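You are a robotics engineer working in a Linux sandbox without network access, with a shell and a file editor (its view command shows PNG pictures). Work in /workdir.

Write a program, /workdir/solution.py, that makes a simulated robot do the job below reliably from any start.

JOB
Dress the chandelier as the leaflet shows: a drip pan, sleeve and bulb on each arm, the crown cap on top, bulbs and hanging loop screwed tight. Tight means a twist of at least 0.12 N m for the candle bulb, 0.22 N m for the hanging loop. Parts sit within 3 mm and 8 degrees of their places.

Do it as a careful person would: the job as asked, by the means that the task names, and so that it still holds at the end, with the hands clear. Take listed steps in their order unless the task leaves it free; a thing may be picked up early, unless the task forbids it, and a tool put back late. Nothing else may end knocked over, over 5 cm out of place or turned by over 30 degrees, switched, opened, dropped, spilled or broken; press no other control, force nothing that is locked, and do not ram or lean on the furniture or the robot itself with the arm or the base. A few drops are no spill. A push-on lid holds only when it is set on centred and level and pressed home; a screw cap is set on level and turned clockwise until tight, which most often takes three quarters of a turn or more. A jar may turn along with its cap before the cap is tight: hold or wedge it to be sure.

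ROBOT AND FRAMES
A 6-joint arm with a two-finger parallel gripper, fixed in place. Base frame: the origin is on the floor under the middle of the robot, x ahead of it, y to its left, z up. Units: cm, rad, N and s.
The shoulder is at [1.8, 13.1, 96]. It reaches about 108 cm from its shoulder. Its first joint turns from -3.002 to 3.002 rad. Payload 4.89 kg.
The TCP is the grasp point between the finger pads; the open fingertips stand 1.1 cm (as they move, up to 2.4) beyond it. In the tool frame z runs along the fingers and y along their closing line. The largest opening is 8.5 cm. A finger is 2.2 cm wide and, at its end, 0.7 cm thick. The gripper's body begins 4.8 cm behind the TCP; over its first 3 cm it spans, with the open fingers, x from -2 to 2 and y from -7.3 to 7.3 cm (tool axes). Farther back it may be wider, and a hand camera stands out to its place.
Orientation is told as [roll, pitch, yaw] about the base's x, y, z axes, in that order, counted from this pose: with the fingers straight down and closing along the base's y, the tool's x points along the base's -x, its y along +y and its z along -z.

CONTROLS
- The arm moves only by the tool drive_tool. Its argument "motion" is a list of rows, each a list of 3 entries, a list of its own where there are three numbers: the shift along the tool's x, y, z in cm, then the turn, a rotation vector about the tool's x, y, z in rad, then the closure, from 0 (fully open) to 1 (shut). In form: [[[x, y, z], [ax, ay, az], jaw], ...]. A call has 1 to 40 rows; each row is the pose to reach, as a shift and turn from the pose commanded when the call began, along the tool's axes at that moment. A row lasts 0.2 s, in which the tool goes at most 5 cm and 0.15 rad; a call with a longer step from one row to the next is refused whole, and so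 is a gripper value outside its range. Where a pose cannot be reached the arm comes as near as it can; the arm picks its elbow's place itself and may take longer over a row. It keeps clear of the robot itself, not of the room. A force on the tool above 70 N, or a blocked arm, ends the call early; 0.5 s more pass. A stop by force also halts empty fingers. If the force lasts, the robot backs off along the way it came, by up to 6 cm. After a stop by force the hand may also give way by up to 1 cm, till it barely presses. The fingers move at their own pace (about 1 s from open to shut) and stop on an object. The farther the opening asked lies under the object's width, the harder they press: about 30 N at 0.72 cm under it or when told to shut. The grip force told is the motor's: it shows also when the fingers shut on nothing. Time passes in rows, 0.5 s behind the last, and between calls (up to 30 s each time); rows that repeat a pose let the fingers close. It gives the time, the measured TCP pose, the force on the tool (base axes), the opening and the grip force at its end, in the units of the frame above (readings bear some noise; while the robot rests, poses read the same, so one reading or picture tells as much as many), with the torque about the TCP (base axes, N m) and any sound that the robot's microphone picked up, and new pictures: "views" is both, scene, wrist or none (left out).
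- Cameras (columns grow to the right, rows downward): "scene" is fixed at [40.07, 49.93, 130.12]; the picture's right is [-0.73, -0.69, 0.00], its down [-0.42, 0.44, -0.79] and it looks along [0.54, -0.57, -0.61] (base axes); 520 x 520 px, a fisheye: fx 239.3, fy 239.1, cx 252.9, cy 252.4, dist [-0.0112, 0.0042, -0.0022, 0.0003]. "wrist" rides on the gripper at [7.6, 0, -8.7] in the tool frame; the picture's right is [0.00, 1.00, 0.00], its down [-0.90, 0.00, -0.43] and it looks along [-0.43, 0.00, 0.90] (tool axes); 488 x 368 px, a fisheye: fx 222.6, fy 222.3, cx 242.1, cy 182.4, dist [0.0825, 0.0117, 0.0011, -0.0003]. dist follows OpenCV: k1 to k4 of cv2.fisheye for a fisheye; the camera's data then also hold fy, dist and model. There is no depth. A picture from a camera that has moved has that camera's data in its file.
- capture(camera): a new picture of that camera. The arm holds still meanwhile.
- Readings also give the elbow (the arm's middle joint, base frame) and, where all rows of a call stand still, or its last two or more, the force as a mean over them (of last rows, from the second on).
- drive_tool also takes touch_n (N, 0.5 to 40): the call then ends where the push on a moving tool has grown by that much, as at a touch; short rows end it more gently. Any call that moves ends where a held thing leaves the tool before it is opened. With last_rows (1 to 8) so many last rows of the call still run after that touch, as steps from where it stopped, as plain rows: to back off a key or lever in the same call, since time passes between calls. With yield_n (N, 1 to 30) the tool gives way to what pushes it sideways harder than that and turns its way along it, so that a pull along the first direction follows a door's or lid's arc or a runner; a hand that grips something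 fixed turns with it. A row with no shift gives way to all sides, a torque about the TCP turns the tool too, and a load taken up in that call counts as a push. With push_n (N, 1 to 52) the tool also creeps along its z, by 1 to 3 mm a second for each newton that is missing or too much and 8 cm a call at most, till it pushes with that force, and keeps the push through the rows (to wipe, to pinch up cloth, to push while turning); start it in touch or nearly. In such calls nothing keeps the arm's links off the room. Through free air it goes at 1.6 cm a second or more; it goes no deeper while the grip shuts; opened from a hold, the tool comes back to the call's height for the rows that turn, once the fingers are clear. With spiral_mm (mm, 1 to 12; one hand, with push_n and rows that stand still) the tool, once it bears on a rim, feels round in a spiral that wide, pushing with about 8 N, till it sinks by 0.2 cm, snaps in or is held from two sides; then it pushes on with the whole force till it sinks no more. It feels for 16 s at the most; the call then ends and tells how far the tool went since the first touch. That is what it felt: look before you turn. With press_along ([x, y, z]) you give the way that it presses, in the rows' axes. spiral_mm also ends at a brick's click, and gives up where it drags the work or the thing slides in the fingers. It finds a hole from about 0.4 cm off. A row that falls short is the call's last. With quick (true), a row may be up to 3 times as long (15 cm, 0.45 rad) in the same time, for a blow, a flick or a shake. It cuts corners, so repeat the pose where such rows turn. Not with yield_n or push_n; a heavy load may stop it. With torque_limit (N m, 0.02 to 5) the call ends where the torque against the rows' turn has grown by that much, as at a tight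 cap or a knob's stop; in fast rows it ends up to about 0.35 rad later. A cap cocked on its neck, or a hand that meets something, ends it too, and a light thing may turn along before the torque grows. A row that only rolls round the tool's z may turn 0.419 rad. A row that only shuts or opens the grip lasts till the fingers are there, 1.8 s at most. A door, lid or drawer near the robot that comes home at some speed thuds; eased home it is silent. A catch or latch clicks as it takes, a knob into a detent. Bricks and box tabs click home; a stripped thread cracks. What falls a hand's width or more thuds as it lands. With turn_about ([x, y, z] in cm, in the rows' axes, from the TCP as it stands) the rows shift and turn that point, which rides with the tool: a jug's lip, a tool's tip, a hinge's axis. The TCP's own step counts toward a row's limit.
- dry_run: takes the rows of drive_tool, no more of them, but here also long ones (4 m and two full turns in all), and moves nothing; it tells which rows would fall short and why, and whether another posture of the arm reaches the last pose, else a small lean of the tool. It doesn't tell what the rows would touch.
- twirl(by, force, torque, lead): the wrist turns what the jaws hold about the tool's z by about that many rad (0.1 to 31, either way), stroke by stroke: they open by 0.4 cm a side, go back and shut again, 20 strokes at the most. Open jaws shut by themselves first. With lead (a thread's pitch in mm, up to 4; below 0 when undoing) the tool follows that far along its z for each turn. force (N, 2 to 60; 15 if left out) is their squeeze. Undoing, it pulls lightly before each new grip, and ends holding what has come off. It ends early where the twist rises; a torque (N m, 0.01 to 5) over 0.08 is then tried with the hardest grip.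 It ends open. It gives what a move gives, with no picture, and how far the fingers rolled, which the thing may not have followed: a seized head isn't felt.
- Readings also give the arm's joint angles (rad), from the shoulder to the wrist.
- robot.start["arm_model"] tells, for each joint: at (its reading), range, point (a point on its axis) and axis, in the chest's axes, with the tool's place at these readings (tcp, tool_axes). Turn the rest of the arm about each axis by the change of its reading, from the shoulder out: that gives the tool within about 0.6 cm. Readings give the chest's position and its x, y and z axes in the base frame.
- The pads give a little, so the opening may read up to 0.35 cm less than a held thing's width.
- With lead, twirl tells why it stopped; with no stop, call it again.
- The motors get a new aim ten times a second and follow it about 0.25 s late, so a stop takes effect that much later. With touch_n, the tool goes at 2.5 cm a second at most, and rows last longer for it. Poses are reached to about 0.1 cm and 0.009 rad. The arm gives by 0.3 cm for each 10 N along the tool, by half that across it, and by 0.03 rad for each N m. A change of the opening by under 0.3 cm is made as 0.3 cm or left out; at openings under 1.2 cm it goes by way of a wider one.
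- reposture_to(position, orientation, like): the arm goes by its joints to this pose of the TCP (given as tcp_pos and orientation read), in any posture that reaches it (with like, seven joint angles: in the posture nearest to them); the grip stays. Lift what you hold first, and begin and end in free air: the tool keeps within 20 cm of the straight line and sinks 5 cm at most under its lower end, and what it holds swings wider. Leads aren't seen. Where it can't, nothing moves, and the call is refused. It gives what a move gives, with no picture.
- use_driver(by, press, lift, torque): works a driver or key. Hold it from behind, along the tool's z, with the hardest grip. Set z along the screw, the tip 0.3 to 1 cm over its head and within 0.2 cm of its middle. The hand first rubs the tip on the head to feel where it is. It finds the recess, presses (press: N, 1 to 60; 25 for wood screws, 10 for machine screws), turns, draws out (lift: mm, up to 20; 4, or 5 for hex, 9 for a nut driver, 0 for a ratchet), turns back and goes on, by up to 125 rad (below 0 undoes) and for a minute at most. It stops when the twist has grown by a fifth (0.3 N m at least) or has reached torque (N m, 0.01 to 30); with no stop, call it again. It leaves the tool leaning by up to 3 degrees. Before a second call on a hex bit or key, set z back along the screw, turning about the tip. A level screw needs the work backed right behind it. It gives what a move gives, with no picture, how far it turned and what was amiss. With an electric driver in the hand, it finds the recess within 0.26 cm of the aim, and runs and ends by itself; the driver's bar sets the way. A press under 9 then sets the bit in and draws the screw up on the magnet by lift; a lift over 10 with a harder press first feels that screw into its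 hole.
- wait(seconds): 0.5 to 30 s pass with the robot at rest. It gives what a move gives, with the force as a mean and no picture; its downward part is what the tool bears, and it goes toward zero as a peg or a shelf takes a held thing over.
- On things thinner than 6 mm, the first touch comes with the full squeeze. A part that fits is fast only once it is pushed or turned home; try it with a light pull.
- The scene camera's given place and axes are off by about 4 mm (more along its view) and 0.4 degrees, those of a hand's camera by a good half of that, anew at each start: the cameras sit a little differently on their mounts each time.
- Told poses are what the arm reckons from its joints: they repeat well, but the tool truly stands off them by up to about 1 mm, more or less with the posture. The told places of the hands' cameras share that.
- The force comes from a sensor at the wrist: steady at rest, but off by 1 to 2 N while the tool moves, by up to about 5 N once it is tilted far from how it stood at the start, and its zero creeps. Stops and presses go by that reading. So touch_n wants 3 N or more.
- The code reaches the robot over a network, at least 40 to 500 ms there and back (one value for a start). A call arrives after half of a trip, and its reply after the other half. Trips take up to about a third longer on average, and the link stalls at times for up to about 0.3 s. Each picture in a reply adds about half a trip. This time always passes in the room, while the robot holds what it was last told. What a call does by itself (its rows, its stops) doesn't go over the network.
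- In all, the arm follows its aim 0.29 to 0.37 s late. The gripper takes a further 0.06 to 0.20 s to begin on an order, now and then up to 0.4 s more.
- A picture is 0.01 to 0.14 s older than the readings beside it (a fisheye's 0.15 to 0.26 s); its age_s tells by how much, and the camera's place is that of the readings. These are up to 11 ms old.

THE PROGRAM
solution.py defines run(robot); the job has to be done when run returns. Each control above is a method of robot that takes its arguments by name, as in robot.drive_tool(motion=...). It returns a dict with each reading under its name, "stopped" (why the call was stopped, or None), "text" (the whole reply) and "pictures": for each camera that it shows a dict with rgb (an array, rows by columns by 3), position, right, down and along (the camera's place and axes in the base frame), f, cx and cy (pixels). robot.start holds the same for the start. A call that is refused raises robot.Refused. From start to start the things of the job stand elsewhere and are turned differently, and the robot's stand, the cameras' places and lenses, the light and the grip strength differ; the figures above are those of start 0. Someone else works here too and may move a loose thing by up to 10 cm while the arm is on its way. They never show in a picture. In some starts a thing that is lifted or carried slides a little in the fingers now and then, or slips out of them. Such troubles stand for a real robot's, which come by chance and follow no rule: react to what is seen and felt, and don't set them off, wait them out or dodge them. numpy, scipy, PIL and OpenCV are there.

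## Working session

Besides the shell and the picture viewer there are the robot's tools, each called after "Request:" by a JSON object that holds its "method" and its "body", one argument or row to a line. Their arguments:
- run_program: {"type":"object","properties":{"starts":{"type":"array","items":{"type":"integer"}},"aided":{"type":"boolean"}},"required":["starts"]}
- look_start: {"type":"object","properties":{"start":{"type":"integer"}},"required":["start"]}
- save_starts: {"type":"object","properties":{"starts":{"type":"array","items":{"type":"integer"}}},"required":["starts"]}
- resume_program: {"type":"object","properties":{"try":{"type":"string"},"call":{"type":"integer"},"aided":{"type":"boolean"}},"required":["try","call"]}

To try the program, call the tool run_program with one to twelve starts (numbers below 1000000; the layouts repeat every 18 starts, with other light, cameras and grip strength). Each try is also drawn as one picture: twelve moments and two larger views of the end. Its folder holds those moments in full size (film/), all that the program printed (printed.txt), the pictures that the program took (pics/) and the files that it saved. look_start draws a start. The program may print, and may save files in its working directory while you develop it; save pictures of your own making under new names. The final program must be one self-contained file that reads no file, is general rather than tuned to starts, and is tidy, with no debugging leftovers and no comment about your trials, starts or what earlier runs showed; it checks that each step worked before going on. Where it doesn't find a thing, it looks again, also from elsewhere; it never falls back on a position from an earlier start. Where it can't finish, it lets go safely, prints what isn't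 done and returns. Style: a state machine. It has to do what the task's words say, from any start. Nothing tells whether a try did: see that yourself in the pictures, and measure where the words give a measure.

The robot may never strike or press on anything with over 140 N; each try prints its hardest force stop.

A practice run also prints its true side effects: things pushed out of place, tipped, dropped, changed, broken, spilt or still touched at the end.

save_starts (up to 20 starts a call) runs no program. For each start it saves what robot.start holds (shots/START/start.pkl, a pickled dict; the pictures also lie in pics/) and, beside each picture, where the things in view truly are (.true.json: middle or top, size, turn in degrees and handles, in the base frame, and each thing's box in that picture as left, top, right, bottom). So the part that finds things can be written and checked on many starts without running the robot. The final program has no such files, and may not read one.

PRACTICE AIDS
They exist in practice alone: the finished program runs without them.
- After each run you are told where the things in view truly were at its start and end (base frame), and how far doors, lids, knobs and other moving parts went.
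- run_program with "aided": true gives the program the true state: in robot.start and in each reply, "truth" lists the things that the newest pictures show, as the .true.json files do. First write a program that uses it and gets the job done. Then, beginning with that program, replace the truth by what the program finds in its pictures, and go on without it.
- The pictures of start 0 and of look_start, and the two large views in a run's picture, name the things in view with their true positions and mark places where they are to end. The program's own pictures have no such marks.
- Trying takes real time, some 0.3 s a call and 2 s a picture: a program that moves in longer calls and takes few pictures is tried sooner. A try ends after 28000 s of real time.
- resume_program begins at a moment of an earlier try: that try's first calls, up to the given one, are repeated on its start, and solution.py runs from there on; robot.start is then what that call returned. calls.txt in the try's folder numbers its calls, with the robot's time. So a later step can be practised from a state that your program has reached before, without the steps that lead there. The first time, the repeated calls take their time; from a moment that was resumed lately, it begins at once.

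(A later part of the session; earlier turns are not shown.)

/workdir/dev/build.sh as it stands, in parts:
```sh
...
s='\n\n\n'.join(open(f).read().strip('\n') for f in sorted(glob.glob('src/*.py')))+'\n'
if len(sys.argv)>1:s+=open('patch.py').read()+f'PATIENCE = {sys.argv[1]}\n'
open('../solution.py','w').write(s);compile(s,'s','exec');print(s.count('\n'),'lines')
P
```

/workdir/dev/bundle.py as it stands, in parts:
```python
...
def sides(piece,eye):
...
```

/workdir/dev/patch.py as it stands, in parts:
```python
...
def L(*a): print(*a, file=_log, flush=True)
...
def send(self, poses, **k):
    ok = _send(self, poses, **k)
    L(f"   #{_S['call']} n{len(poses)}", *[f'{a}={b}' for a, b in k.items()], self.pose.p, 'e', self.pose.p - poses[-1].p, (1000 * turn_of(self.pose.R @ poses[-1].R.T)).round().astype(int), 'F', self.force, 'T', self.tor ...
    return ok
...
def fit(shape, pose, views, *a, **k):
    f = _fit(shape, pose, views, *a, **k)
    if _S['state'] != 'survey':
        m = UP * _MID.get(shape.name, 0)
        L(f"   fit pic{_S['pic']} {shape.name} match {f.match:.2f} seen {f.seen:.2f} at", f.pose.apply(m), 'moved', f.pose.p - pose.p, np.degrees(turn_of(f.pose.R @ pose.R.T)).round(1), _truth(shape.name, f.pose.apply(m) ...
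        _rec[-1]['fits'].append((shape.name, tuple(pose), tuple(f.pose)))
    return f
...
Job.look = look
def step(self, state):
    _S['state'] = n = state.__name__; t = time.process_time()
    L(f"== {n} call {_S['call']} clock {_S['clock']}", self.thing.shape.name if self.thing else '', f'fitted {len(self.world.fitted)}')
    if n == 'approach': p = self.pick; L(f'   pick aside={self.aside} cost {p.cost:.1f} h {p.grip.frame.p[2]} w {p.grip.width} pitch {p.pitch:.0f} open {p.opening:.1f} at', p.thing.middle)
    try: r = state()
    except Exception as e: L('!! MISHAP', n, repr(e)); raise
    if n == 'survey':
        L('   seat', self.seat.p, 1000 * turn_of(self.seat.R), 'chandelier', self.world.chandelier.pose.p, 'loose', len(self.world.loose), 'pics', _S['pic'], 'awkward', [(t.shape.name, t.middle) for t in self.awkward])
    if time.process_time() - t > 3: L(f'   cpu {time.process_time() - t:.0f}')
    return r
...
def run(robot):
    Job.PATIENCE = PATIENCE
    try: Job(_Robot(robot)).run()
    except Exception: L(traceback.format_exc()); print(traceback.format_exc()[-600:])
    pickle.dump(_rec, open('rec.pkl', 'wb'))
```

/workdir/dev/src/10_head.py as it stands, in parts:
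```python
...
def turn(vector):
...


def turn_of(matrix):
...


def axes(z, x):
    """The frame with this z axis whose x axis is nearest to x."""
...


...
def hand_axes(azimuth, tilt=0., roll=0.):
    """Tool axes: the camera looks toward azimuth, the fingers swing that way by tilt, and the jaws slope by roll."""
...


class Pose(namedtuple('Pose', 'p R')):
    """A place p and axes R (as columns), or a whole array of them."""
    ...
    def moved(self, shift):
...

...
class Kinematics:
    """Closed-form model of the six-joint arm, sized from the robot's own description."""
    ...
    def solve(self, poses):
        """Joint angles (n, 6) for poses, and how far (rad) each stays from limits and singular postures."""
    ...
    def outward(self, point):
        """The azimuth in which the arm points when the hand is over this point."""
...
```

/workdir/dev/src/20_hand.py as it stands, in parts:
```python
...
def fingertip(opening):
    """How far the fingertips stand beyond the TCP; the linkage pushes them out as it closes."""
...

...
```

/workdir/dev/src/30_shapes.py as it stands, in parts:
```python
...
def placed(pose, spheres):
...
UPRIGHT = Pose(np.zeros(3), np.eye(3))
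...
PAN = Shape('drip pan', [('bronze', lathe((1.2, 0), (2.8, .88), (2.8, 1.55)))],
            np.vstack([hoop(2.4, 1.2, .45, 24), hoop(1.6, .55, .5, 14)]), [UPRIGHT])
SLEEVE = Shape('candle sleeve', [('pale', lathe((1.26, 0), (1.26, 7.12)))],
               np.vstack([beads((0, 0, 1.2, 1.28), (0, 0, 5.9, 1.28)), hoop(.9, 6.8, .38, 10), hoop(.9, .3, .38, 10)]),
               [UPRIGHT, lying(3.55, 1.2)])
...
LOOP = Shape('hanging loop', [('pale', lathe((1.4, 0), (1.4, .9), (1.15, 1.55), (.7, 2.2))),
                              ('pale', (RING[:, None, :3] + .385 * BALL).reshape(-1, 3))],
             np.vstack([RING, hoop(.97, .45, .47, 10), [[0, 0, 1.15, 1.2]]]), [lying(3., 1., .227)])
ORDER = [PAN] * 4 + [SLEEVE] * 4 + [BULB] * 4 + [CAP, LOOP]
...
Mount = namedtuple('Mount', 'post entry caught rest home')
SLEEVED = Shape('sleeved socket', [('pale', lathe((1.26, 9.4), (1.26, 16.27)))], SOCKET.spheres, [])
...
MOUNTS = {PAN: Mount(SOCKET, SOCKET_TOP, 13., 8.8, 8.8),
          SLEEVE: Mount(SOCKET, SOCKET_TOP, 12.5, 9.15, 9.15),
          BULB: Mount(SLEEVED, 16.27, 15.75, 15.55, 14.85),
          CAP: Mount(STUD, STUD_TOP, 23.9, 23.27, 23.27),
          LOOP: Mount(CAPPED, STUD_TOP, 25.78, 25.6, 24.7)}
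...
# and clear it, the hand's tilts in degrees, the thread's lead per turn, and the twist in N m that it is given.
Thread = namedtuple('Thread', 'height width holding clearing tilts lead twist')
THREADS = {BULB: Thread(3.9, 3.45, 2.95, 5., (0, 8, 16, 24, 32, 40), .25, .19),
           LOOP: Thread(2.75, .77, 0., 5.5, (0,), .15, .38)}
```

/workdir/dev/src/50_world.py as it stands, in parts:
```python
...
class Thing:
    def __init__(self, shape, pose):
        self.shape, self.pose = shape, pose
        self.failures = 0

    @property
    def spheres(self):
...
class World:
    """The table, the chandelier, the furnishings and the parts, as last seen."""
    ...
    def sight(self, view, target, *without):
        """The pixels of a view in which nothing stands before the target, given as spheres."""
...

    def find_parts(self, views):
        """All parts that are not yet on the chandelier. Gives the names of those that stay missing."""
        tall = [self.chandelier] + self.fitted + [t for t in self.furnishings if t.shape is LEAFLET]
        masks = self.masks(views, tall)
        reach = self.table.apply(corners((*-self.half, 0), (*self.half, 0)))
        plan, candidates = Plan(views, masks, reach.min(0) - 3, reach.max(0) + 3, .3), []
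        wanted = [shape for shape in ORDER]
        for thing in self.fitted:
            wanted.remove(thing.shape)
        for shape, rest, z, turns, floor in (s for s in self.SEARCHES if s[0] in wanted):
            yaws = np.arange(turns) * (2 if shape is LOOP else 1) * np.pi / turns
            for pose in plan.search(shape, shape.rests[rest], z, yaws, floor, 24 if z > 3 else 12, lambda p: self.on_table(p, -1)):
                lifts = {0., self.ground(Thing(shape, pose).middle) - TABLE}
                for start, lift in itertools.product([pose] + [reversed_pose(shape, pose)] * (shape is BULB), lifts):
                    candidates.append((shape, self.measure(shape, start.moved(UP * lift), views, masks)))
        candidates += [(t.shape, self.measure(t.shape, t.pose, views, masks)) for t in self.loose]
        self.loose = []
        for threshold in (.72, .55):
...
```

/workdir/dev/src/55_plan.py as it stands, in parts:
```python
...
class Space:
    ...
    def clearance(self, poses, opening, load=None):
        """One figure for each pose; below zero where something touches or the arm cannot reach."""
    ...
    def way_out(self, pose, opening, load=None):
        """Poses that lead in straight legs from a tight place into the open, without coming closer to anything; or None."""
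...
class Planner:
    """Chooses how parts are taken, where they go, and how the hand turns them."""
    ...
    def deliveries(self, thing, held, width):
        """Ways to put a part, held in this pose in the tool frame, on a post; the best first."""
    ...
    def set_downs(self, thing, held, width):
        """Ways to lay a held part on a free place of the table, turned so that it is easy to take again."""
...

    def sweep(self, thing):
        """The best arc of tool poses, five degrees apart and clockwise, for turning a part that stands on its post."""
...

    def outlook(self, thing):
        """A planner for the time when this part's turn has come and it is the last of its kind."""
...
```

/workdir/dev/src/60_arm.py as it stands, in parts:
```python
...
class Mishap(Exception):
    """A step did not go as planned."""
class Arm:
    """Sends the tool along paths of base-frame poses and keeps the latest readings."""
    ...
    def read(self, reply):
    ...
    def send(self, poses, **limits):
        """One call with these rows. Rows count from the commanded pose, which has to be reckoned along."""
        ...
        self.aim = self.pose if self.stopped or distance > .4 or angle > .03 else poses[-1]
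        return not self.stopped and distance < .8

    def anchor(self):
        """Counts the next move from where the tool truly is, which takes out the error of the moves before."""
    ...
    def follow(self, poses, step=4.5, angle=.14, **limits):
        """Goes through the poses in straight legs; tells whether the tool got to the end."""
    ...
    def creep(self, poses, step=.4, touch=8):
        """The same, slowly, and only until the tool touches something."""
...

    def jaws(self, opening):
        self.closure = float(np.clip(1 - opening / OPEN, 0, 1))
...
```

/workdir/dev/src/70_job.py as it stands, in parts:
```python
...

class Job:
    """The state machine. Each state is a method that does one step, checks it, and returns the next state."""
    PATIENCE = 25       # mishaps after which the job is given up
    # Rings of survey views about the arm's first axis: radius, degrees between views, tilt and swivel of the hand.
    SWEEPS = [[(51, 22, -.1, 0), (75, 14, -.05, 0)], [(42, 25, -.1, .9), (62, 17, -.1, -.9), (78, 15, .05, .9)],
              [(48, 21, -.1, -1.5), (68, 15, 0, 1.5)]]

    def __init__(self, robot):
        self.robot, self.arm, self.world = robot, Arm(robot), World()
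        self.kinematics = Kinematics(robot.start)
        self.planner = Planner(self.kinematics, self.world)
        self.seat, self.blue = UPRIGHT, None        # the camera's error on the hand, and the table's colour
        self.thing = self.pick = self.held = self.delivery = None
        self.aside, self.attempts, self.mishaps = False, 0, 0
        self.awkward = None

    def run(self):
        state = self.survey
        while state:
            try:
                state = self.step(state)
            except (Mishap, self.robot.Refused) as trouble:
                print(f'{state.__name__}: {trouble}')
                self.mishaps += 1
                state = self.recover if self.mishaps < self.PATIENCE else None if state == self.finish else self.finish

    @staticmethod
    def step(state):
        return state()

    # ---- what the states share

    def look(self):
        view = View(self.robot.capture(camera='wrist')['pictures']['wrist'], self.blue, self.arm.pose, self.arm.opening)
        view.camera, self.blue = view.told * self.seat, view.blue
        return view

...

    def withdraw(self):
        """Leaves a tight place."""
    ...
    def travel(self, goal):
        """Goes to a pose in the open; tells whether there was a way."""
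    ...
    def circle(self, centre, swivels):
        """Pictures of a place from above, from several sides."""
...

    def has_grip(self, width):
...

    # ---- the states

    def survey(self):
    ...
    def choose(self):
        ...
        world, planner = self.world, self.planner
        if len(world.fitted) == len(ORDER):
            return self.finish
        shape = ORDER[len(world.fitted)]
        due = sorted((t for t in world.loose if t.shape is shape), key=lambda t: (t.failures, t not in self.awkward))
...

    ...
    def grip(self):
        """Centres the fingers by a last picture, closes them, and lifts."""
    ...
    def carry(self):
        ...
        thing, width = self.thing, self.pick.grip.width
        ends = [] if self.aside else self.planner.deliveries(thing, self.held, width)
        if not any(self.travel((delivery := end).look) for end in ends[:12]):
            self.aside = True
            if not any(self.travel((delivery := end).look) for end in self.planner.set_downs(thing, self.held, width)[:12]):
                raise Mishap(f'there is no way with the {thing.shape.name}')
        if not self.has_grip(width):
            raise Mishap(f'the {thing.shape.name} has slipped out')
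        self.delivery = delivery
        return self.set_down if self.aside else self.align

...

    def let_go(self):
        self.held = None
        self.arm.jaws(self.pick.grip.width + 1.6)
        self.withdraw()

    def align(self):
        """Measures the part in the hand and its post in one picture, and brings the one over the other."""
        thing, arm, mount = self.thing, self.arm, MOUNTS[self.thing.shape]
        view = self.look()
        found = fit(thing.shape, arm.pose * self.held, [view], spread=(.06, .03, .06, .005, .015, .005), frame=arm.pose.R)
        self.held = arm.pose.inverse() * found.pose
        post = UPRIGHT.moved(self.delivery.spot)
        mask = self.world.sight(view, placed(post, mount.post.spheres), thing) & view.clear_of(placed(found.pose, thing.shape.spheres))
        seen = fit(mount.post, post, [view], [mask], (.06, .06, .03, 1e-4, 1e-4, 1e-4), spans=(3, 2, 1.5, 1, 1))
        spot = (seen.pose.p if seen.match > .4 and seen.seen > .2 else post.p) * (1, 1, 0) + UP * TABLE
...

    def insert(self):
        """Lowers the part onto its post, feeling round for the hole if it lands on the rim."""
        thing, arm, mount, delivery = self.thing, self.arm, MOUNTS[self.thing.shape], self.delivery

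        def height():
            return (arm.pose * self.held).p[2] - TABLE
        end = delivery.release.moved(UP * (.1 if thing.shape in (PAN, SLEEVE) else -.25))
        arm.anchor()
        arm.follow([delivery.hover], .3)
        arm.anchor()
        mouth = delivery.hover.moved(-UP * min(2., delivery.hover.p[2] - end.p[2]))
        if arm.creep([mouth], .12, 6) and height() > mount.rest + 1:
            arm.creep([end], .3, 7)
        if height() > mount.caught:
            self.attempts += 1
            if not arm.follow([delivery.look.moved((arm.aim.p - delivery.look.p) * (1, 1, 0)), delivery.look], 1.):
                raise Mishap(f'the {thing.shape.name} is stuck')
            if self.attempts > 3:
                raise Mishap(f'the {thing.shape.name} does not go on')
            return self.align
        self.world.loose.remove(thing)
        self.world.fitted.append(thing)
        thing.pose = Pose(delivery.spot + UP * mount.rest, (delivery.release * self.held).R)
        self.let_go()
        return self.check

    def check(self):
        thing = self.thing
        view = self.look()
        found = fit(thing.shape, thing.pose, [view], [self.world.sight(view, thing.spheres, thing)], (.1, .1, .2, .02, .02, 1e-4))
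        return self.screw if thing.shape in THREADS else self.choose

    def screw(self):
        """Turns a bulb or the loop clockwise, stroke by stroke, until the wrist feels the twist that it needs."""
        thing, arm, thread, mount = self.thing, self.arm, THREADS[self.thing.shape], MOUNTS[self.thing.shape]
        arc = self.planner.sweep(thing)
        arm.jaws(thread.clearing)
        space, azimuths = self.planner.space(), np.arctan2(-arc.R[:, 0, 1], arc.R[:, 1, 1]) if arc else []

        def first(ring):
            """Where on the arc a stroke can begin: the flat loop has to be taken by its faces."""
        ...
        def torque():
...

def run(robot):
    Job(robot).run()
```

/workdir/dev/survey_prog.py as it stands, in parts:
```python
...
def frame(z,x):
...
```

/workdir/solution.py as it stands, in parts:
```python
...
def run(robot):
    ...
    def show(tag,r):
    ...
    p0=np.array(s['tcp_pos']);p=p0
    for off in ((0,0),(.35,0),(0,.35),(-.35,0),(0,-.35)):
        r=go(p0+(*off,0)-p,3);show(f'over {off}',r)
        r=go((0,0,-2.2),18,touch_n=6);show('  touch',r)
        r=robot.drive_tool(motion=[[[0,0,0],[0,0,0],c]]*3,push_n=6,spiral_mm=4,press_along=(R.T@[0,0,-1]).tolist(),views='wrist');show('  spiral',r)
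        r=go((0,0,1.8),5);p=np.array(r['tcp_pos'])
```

Request:
{"method": "resume_program", "body": {
  "try": "017_start11",
  "call": 254,
  "aided": true
}}

```text
start 11: the program ran to its end; ended at 781 s after 20 calls; force stops 0; side effects: ch bulb3 is still touched; picture: runs/019_start11/film.png
truly, at the start (base frame, cm): drip pan middle [45.4, -2.1, 74.8], turned 32.0 degrees; candle sleeve middle [43.1, 17.0, 77.5], turned -74.0 degrees; drip pan middle [49.3, 31.5, 74.8], turned 3.0 degrees; candle sleeve middle [60.1, -2.2, 77.5], turned 21.0 degrees; drip pan middle [50.1, 20.9, 74.8], turned 80.0 degrees; candle sleeve middle [52.9, -17.6, 77.5], turned 10.0 degrees; drip pan middle [80.4, -22.0, 74.8], turned 155.0 degrees; candle sleeve middle [66.5, 29.0, 77.5], turned 140.0 degrees; crown cap middle [64.2, -54.7, 74.7], turned 27.0 degrees; candle bulb middle [52.1, -56.7, 75.7], turned -126.0 degrees; candle bulb middle [77.6, -50.2, 75.7], turned 101.0 degrees; candle bulb middle [64.2, -6.0, 75.7], turned 60.0 degrees; candle bulb middle [52.2, -48.9, 75.7], turned -146.0 degrees; hanging loop middle [80.9, -39.0, 75.0], turned 45.0 degrees
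truly, at the end (base frame, cm): drip pan middle [71.4, -24.9, 83.6], turned 34.0 degrees; candle sleeve middle [51.6, -5.1, 86.7], turned 98.0 degrees; drip pan middle [51.7, -5.1, 83.6], turned 44.0 degrees; candle sleeve middle [51.6, -24.9, 86.7], turned -170.0 degrees; drip pan middle [51.6, -24.8, 83.6], turned 78.0 degrees; candle sleeve middle [71.4, -24.9, 86.7], turned -143.0 degrees; drip pan middle [71.4, -5.1, 83.6], turned 155.0 degrees; candle sleeve middle [71.4, -5.1, 86.7], turned -21.0 degrees; crown cap middle [64.2, -54.7, 74.7], turned 27.0 degrees; candle bulb middle [52.1, -56.7, 75.7], turned -126.0 degrees; candle bulb middle [77.6, -50.2, 75.7], turned 101.0 degrees; candle bulb middle [64.2, -6.0, 75.7], turned 60.0 degrees; candle bulb middle [71.4, -5.1, 94.4], turned -103.0 degrees; peg board middle [59.0, 7.5, 75.3], turned -90.0 degrees; chandelier leaflet middle [91.8, 12.5, 87.3], turned -95.0 degrees; bulb block middle [59.0, -38.5, 75.3], turned -90.0 degrees
over (0, 0) [71.26, -6.22, 96.88] [1.5, -1.6, -2.4] None  [([71.4, -5.2, 96.1], 1)]
  touch [71.22, -6.19, 95.29] [1.4, -1.2, -1.5] None stopped in row 15: the force on the tool changed by as much as was ask [([71.4, -5.1, 94.4], 0)]
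  spiral [71.22, -6.2, 95.27] [3.2, -2.1, -1.8] [-0.01, -0.01, -0.02] stopped in row 3: it sank and bears again, or is held from two sides;  [([71.4, -5.1, 94.4], 0)]
over (0.35, 0) [71.58, -6.21, 96.9] [0.7, -2.0, -2.6] None  [([71.8, -5.1, 96.1], 0)]
  touch [71.47, -6.24, 95.75] [-2.7, -2.0, -0.6] None stopped in row 12: the force on the tool changed by as much as was ask [([71.6, -5.1, 94.9], 1)]
  spiral [71.21, -6.19, 95.25] [0.3, -2.6, -1.5] [-0.27, 0.03, -0.5] stopped in row 3: it sank and bears again, or is held from two sides;  [([71.4, -5.1, 94.4], 0)]
over (0, 0.35) [71.29, -5.96, 96.89] [1.3, -2.2, -2.7] None  [([71.5, -4.8, 96.1], 0)]
  touch [71.21, -6.11, 95.26] [-0.1, -4.2, -0.9] None stopped in row 17: the force on the tool changed by as much as was ask [([71.4, -5.1, 94.4], 0)]
  spiral [71.21, -6.12, 95.25] [0.3, -1.5, -0.1] [0.0, -0.01, -0.01] stopped in row 3: it sank and bears again, or is held from two sides;  [([71.4, -5.1, 94.4], 0)]
over (-0.35, 0) [71.01, -6.25, 96.9] [1.4, -1.9, -2.4] None  [([71.2, -5.2, 96.1], 0)]
  touch [71.12, -6.19, 95.57] [2.6, -1.6, -1.9] None stopped in row 14: the force on the tool changed by as much as was ask [([71.3, -5.1, 94.8], 0)]
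  spiral [71.19, -6.24, 95.28] [2.3, -1.2, -1.4] [0.11, -0.05, -0.26] stopped in row 3: it sank and bears again, or is held from two sides;  [([71.4, -5.1, 94.4], 0)]
over (0, -0.35) [71.24, -6.55, 96.86] [1.1, -1.8, -2.6] None  [([71.4, -5.4, 96.0], 0)]
  touch [71.24, -6.47, 95.59] [1.4, -1.9, -2.6] None stopped in row 14: the force on the tool changed by as much as was ask [([71.4, -5.3, 94.7], 4)]
  spiral [71.02, -6.57, 94.96] [14.9, -2.4, -3.5] [-0.11, 0.02, -0.17]  [([71.4, -5.1, 94.4], 0)]
```

```bash
cd /workdir; python3 - <<'E'
s=open('solution.py').read()
s=s.replace("for off in ((0,0),(.35,0),(0,.35),(-.35,0),(0,-.35)):","for off in ((0,-.35),(.6,0),(0,.6),(-1.1,0)):")
s=s.replace("show('  spiral',r)","show('  spiral',r);print('     ',r['text'].split('chest axes')[1][50:400])")
open('solution.py','w').write(s)
E
```

```text
(no output)
```

Request:
{"method": "resume_program", "body": {
  "try": "017_start11",
  "call": 254,
  "aided": true
}}

```text
start 11: the program ran to its end; ended at 764 s after 16 calls; force stops 0; side effects: ch bulb3 is still touched; picture: runs/020_start11/film.png
truly, at the start (base frame, cm): drip pan middle [45.4, -2.1, 74.8], turned 32.0 degrees; candle sleeve middle [43.1, 17.0, 77.5], turned -74.0 degrees; drip pan middle [49.3, 31.5, 74.8], turned 3.0 degrees; candle sleeve middle [60.1, -2.2, 77.5], turned 21.0 degrees; drip pan middle [50.1, 20.9, 74.8], turned 80.0 degrees; candle sleeve middle [52.9, -17.6, 77.5], turned 10.0 degrees; drip pan middle [80.4, -22.0, 74.8], turned 155.0 degrees; candle sleeve middle [66.5, 29.0, 77.5], turned 140.0 degrees; crown cap middle [64.2, -54.7, 74.7], turned 27.0 degrees; candle bulb middle [52.1, -56.7, 75.7], turned -126.0 degrees; candle bulb middle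 [77.6, -50.2, 75.7], turned 101.0 degrees; candle bulb middle [64.2, -6.0, 75.7], turned 60.0 degrees; candle bulb middle [52.2, -48.9, 75.7], turned -146.0 degrees; hanging loop middle [80.9, -39.0, 75.0], turned 45.0 degrees
truly, at the end (base frame, cm): drip pan middle [71.4, -24.9, 83.6], turned 34.0 degrees; candle sleeve middle [51.6, -5.1, 86.7], turned 98.0 degrees; drip pan middle [51.7, -5.1, 83.6], turned 44.0 degrees; candle sleeve middle [51.6, -24.9, 86.7], turned -170.0 degrees; drip pan middle [51.6, -24.8, 83.6], turned 78.0 degrees; candle sleeve middle [71.4, -24.9, 86.7], turned -143.0 degrees; drip pan middle [71.4, -5.1, 83.6], turned 155.0 degrees; candle sleeve middle [71.4, -5.1, 86.7], turned -23.0 degrees; crown cap middle [64.2, -54.7, 74.7], turned 27.0 degrees; candle bulb middle [52.1, -56.7, 75.7], turned -126.0 degrees; candle bulb middle [77.6, -50.2, 75.7], turned 101.0 degrees; candle bulb middle [64.2, -6.0, 75.7], turned 60.0 degrees; candle bulb middle [70.4, -5.1, 96.8], turned -102.0 degrees; peg board middle [59.0, 7.5, 75.3], turned -90.0 degrees; chandelier leaflet middle [91.8, 12.5, 87.3], turned -95.0 degrees; bulb block middle [59.0, -38.5, 75.3], turned -90.0 degrees
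over (0, -0.35) [71.24, -6.59, 96.87] [1.1, -2.0, -2.3] None  [([71.4, -5.5, 96.0], 1)]
  touch [71.27, -6.61, 95.99] [1.8, -1.4, -1.4] None stopped in row 11: the force on the tool changed by as much as was ask [([71.4, -5.6, 95.2], 1)]
  spiral [71.22, -6.2, 95.25] [1.5, -1.4, -0.6] [-0.04, 0.43, -0.72] stopped in row 3: it sank and bears again, or is held from two sides;  [([71.4, -5.1, 94.4], 0)]
      0]]
stopped in row 3: it sank and bears again, or is held from two sides; the commanded pose is now the measured one
over (0.6, 0) [71.87, -6.22, 96.84] [1.0, -2.1, -2.3] None  [([72.0, -5.1, 96.0], 0)]
  touch [71.84, -6.21, 95.96] [1.8, -1.8, -1.1] None stopped in row 11: the force on the tool changed by as much as was ask [([72.0, -5.1, 95.1], 0)]
  spiral [71.23, -6.18, 95.24] [1.4, -2.0, -1.3] [-0.58, 0.05, -0.72] stopped in row 3: it sank and bears again, or is held from two sides;  [([71.4, -5.1, 94.4], 0)]
      0]]
stopped in row 3: it sank and bears again, or is held from two sides; the commanded pose is now the measured one
over (0, 0.6) [71.26, -5.67, 96.94] [1.6, -2.6, -2.3] None  [([71.4, -4.6, 96.1], 0)]
  touch [71.22, -5.68, 95.95] [1.5, -1.8, -1.3] None stopped in row 11: the force on the tool changed by as much as was ask [([71.4, -4.6, 95.2], 0)]
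  spiral [71.23, -6.07, 95.28] [1.2, -1.1, -1.1] [0.01, -0.39, -0.68] stopped in row 3: it sank and bears again, or is held from two sides;  [([71.4, -5.1, 94.4], 0)]
      0]]
stopped in row 3: it sank and bears again, or is held from two sides; the commanded pose is now the measured one
over (-1.1, 0) [70.15, -6.24, 96.88] [1.8, -1.7, -2.1] None  [([70.3, -5.3, 96.1], 0)]
  touch [70.15, -6.23, 95.99] [1.5, -1.8, -0.9] None stopped in row 12: the force on the tool changed by as much as was ask [([70.3, -5.3, 95.2], 0)]
  spiral [70.16, -6.19, 95.97] [0.1, -2.9, 3.6] [0.01, 0.07, 0.0]  [([70.3, -5.2, 95.2], 1)]
      0.0, 1.0]]
```

```bash
cd /workdir/dev; python3 - <<'E'
import re
def sub(f,a,b,n=1):
    s=open(f).read(); assert s.count(a)>=1,(f,a); open(f,'w').write(s.replace(a,b) if n==0 else s.replace(a,b,n))
f='src/60_arm.py'
sub(f,"return not self.stopped and distance < .8","return not self.stopped and distance < .8 and angle < .1")
sub(f,"""    def jaws(self, opening):""",'''    def feel(self):
        """Presses down lightly and feels round in a spiral; tells whether the load came to be held from the sides."""
        self.send([self.aim] * 3, push_n=6, spiral_mm=4, press_along=(-UP @ self.aim.R).tolist())
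        self.anchor()
        return 'two sides' in (self.stopped or '')

    def twist(self, axis, readings=1):
        """The torque about the upright through this point, as the mean of some readings."""
        total = 0.
        for i in range(readings):
            if i:
                self.send([self.aim])
            total += self.torque[2] + np.cross(self.pose.p - axis, self.force)[2] / 100
        return total / readings

    def jaws(self, opening):''')
f='src/30_shapes.py'
sub(f,"Mount(SLEEVED, 16.27, 15.75, 15.55, 14.85)","Mount(SLEEVED, 16.3, 15.95, 15.55, 14.85)")
sub(f,"Thread(3.9, 3.45, 2.95, 5.,","Thread(3.9, 3.45, 2.8, 5.,")
sub(f,"Thread = namedtuple('Thread', 'height width holding clearing tilts lead twist')","Thread = namedtuple('Thread', 'height width holding clearing tilts lead twist')\nNOTCHES = 144       # steps of the hand in one turn")
f='src/50_world.py'
sub(f,"        self.failures = 0\n","        self.failures = 0\n        self.slack = shape in THREADS       # it still has to be screwed tight\n")
sub(f,"    def find_parts(self, views):",'''    def measure_on_post(self, thing, views, rise=0.):
        """Fits a part that is on its post, taking it to be so much higher than thought."""
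        pose = thing.pose.moved(UP * rise)
        masks = [self.sight(view, placed(pose, thing.shape.spheres), thing) for view in views]
        return fit(thing.shape, pose, views, masks, (.08, .08, .2, .02, .02, .2 if thing.shape is LOOP else 1e-4))

    def find_parts(self, views):''')
f='src/55_plan.py'
s=open(f).read(); a=s.index('    def sweep(self, thing):'); b=s.index('    def outlook(')
s=s[:a]+'''    def arc(self, thing):
        """The best clockwise arc for turning a part on its post, as tool poses a notch apart, placed about zero; or None."""
        space, thread, arcs = self.space(thing), THREADS[thing.shape], []
        azimuths = self.kinematics.outward(thing.pose.p) + np.pi - np.arange(2 * NOTCHES) * 2 * np.pi / NOTCHES
        for tilt in np.radians(thread.tilts):
            R = hand_axes(azimuths, tilt)
            poses = Pose(thing.pose.p + UP * (thread.height + 1.25) - (fingertip(thread.width) - 1.25) * R[:, :, 2], R)
            q, slack = self.kinematics.solve(poses)
            clear = space.clearance(poses.moved(np.array([.6, -.9])[:, None, None] * UP), thread.clearing).min(0)
            free = (clear > .5) & (slack > .03)
            breaks = np.flatnonzero(~free[1:] | ~free[:-1] | (abs(np.diff(q, axis=0)).max(1) > .2)) + 1
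            run = max(np.split(np.arange(len(free)), breaks), key=len)
            if len(run) > NOTCHES * (.55 if thing.shape is LOOP else .08):
                arcs.append((.55 * NOTCHES / len(run) + 2 * tilt, poses.at(run).moved(-thing.pose.p)))
        return min(arcs, key=lambda arc: arc[0])[1] if arcs else None

'''+s[b:]
open(f,'w').write(s)
f='src/70_job.py'
s=open(f).read()
a=s.index('class Job:'); b=s.index('    # ---- what the states share')
s=s[:a]+'''class Job:
    """The state machine. Each state is a method that does one step, checks it, and returns the next state."""
    PATIENCE = 24       # fresh starts and mishaps without progress, after which the job is given up
    # Rings of survey views about the arm's first axis: radius, degrees between views, tilt and swivel of the hand.
    SWEEPS = [[(51, 22, -.1, 0), (75, 14, -.05, 0)], [(42, 25, -.1, .9), (62, 17, -.1, -.9), (78, 15, .05, .9)],
              [(48, 21, -.1, -1.5), (68, 15, 0, 1.5)]]

    def __init__(self, robot):
        self.robot, self.arm, self.world = robot, Arm(robot), World()
        self.kinematics = Kinematics(robot.start)
        self.planner = Planner(self.kinematics, self.world)
        self.home = self.arm.pose
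        self.seat, self.blue = UPRIGHT, None        # the camera's error on the hand, and the table's colour
        self.awkward = []                           # parts that cannot go straight onto the chandelier
        self.thing = self.pick = self.delivery = None
        self.held, self.aside = None, False         # the part's pose in the hand, and whether it goes back to the table
        self.arc, self.notch, self.turns = None, 0, 0.
        self.attempts = self.setbacks = 0

    def run(self):
        state = self.survey
        while state:
            try:
                state = state()
            except (Mishap, self.robot.Refused) as trouble:
                print(f'{state.__name__}: {trouble}')
                self.setbacks += 1
                state = self.recover if self.setbacks < self.PATIENCE + 4 else None
        for shape in ORDER[len(self.world.fitted):]:
            print(f'Not done: a {shape.name} is not on.')
        for thing in self.world.fitted:
            if thing.slack:
                print(f'Not done: a {thing.shape.name} is not tight.')

'''+s[b:]
s=s.replace('''        if len(world.fitted) == len(ORDER):
            return self.finish
''','''        self.thing, self.setbacks = next((t for t in world.fitted if t.slack), None), self.setbacks + 1
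        if self.setbacks > self.PATIENCE or len(world.fitted) == len(ORDER) and not self.thing:
            return self.finish
        if self.thing:
            return self.check
''')
s=s.replace('''    # ---- the states
''','''    def let_go(self):
        self.held = None
        self.arm.jaws(self.pick.grip.width + 1.6)
        self.withdraw()

    def swing(self, notch):
        """Moves the open fingers along their arc round the part."""
        notches = np.linspace(self.notch, notch, 2 + abs(notch - self.notch) // 2).round().astype(int)
        if not self.arm.follow([self.arc.at(i).moved(self.thing.pose.p) for i in notches]):
            raise Mishap(f'the hand cannot get round the {self.thing.shape.name}')
        self.notch = notch

    # ---- the states
''')
s=s.replace('''    def let_go(self):
        self.held = None
        self.arm.jaws(self.pick.grip.width + 1.6)
        self.withdraw()

    def align''','    def align')
s=s.replace('''        ends = [] if self.aside else self.planner.deliveries(thing, self.held, width)
        if not any(self.travel((delivery := end).look) for end in ends[:12]):
            self.aside = True
            if not any(self.travel((delivery := end).look) for end in self.planner.set_downs(thing, self.held, width)[:12]):
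                raise Mishap(f'there is no way with the {thing.shape.name}')
        if not self.has_grip(width):
            raise Mishap(f'the {thing.shape.name} has slipped out')
        self.delivery = delivery
        return''','''        ends = (self.planner.set_downs if self.aside else self.planner.deliveries)(thing, self.held, width)
        self.delivery = next((end for end in ends[:12] if self.travel(end.look)), None)
        if not self.delivery:
            raise Mishap(f'there is no way with the {thing.shape.name}')
        if not self.has_grip(width):
            raise Mishap(f'the {thing.shape.name} has slipped out')
        return''')
a=s.index('    def insert(self):')
s=s[:a]+'''    def insert(self):
        """Lowers the part onto its post; where it lands on something, the wrist feels round for the way in."""
        thing, arm, mount, delivery = self.thing, self.arm, MOUNTS[self.thing.shape], self.delivery
        end = delivery.release.moved(UP * (.1 if thing.shape in (PAN, SLEEVE) else -.5))
        mouth = delivery.hover.moved(-UP * min(2., delivery.hover.p[2] - end.p[2]))
        arm.anchor()
        arm.follow([delivery.hover], .3)
        arm.anchor()
        entered = arm.creep([mouth], .12, 6) and arm.creep([end], .3, 7) and thing.shape not in THREADS or arm.feel()
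        if not self.has_grip(self.pick.grip.width):
            raise Mishap(f'the {thing.shape.name} has slipped out')
        if (arm.pose * self.held).p[2] > TABLE + mount.caught or thing.shape in THREADS and not entered:
            self.attempts += 1
            if not arm.follow([arm.aim.moved(UP * (delivery.look.p - arm.aim.p)), delivery.look], 1.):
                raise Mishap(f'the {thing.shape.name} is stuck')
            if self.attempts > 2:
                raise Mishap(f'the {thing.shape.name} does not go on')
            return self.align
        self.world.loose.remove(thing)
        self.world.fitted.append(thing)
        thing.pose = Pose(delivery.spot + UP * mount.rest, (delivery.release * self.held).R)
        self.let_go()
        return self.check

    def check(self):
        """Looks whether the part sits where it belongs, from more sides if one picture leaves a doubt."""
        thing, world = self.thing, self.world

        def sits(found):
            return found.match > .45 and found.seen > .3 and np.dot(found.pose.gap(thing.pose), (1, .5)) < .45
        views = [self.look()]
        if not sits(world.measure_on_post(thing, views)):
            views += self.circle(thing.pose.p, (-70, 0, 70))
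            rises = np.arange(0, TABLE + MOUNTS[thing.shape].entry - thing.pose.p[2] + .3, .5)
            found = max((world.measure_on_post(thing, views, rise) for rise in rises), key=lambda f: f.match)
            if not sits(found):
                world.fitted.remove(thing)
                world.loose.append(thing)
                thing.pose, thing.slack = found.pose, thing.shape in THREADS
                raise Mishap(f'the {thing.shape.name} does not sit on its post')
        if thing.slack:
            return self.embrace
        self.setbacks = 0
        return self.choose

    def embrace(self):
        """Puts the open fingers round a bulb or the loop, and finds its axis by pictures from two sides."""
        thing, arm, thread = self.thing, self.arm, THREADS[self.thing.shape]
        self.arc, self.turns, space = self.planner.arc(thing), 0., self.planner.space()
        arm.jaws(thread.clearing)
        for self.notch in range(0, len(self.arc.p) if self.arc else 0, NOTCHES // 12):
            pose = self.arc.at(self.notch).moved(thing.pose.p)
            way = space.way_out(pose, thread.clearing)
            if way and self.travel(way[-1]):
                break
        else:
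            raise Mishap(f'the hand cannot get round the {thing.shape.name}')
        arm.anchor()
        if not arm.creep(way[::-1] + [pose]):
            raise Mishap(f'the fingers touched the {thing.shape.name} too soon')
        views = []
        for notch in (min(NOTCHES // 4, len(self.arc.p) - 1), 0):
            self.swing(notch)
            views.append(self.look())
        found = self.world.measure_on_post(thing, views)
        if found.match > .35:
            thing.pose = Pose(np.append(found.pose.p[:2], thing.pose.p[2]), axes(UP, found.pose.R[:, 0]))
        arm.anchor()
        return self.stroke

    def stroke(self):
        """Grips the part and turns it clockwise, to the arc's end or until the wrist feels the twist that it needs."""
        thing, arm, arc = self.thing, self.arm, self.arc
        thread, mount = THREADS[thing.shape], MOUNTS[thing.shape]
        by_faces = abs(arc.R[:NOTCHES // 2 + 1, :, 1] @ thing.pose.R[:, 0]).argmin()
        self.swing(by_faces if thing.shape is LOOP else 0)
        idle, twist = arm.twist(thing.pose.p, 2), 0.
        arm.jaws(thread.holding)
        if not self.has_grip(thread.width):
            raise Mishap(f'the fingers missed the {thing.shape.name}')
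        while self.notch < len(arc.p) - 1 and twist < thread.twist:
            gently = twist > .35 * thread.twist or arm.stopped
            steps = np.arange(min(2 if gently else 38, len(arc.p) - self.notch))
            poses = [arc.at(self.notch + i).moved(thing.pose.p - UP * thread.lead * i / NOTCHES) for i in steps]
            if not arm.follow(poses[1:], **({} if gently else {'torque_limit': .4 * thread.twist})) and gently:
                raise Mishap(f'the hand cannot turn the {thing.shape.name}')
            done = np.argmin([pose.gap(arm.aim)[1] for pose in poses])
            self.notch, self.turns = self.notch + done, self.turns + done / NOTCHES
            thing.pose = Pose(thing.pose.p - UP * thread.lead * done / NOTCHES, turn(-UP * 2 * np.pi * done / NOTCHES) @ thing.pose.R)
            twist = abs(arm.twist(thing.pose.p) - idle)
        loaded = arm.twist(thing.pose.p, 4 if twist > .5 * thread.twist else 1)
        arm.jaws(thread.clearing)
        thing.pose.p[2] = max(thing.pose.p[2], TABLE + mount.home)
        if twist > .5 * thread.twist and abs(loaded - arm.twist(thing.pose.p, 4)) > .85 * thread.twist:
            thing.pose.p[2], thing.slack = TABLE + mount.home, False
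            self.withdraw()
            return self.check
        if self.turns > (mount.rest - mount.home) / thread.lead + 4:
            raise Mishap(f'the {thing.shape.name} does not get tight')
        return self.stroke

    def recover(self):
        """Puts down what is still held and gets clear, before looking at everything again."""
        if self.thing:
            self.thing.failures += 1
        if self.held and self.has_grip(self.pick.grip.width):
            self.aside = True
            self.withdraw()
            return self.carry
        self.held = None
        if self.arm.squeeze > 3:
            self.arm.jaws(self.arm.opening + 1.2)
        self.withdraw()
        return self.survey if self.setbacks < self.PATIENCE else self.finish

    def finish(self):
        """Takes the hand clear of the work."""
        self.withdraw()
        self.travel(self.home)


def run(robot):
    Job(robot).run()
'''
open(f,'w').write(s)
f='patch.py'
s=open(f).read()
a=s.index('def step(self, state):'); b=s.index('def run(robot):')
s=s[:a]+'''def _wrap(n):
    state = getattr(Job, n)
    def step(self):
        _S['state'] = n; t = time.process_time()
        L(f"== {n} call {_S['call']} clock {_S['clock']}", self.thing.shape.name if self.thing else '', f'fitted {len(self.world.fitted)}', f'turns {self.turns:.2f} arc {len(self.arc.p)} tilt {np.degrees(np.arccos(-self.arc.R[0, 2, 2])):.0f}' if n == 'stroke' else '')
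        if n == 'approach': p = self.pick; L(f'   pick aside={self.aside} cost {p.cost:.1f} h {p.grip.frame.p[2]} w {p.grip.width} pitch {p.pitch:.0f} open {p.opening:.1f} at', p.thing.middle)
        try: r = state(self)
        except Exception as e:
            L('!! MISHAP', n, repr(e)); _S['mis'] = _S.get('mis', 0) + 1
            if _S['mis'] >= PATIENCE: self.setbacks = 99
            raise
        if n == 'survey':
            L('   seat', self.seat.p, 1000 * turn_of(self.seat.R), 'chandelier', self.world.chandelier.pose.p, 'loose', len(self.world.loose), 'pics', _S['pic'], 'awkward', [(t.shape.name, t.middle) for t in self.awkward])
        if n == 'stroke' and not self.thing.slack: L(f'   TIGHT turns {self.turns:.2f}')
        if time.process_time() - t > 3: L(f'   cpu {time.process_time() - t:.0f}')
        return r
    step.__name__ = n; setattr(Job, n, step)
for _n in 'survey choose approach grip carry set_down align insert check embrace stroke recover finish'.split(): _wrap(_n)
'''+s[b:].replace("    Job.PATIENCE = PATIENCE\n","")
s=s.replace("(self.stopped or '')[:160])","(self.stopped or '').replace('stopped in ','')[:50])").replace("*[f'{a}={b}' for a, b in k.items()]","*[a[:6] for a in k if a != 'press_along']")
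s=s.replace("_rec[-1]['fits']","if _rec: _rec[-1]['fits']")
open(f,'w').write(s)
E
./build.sh 4; python3 -m pyflakes ../solution.py 2>/dev/null | head
```

```text
1489 lines
```

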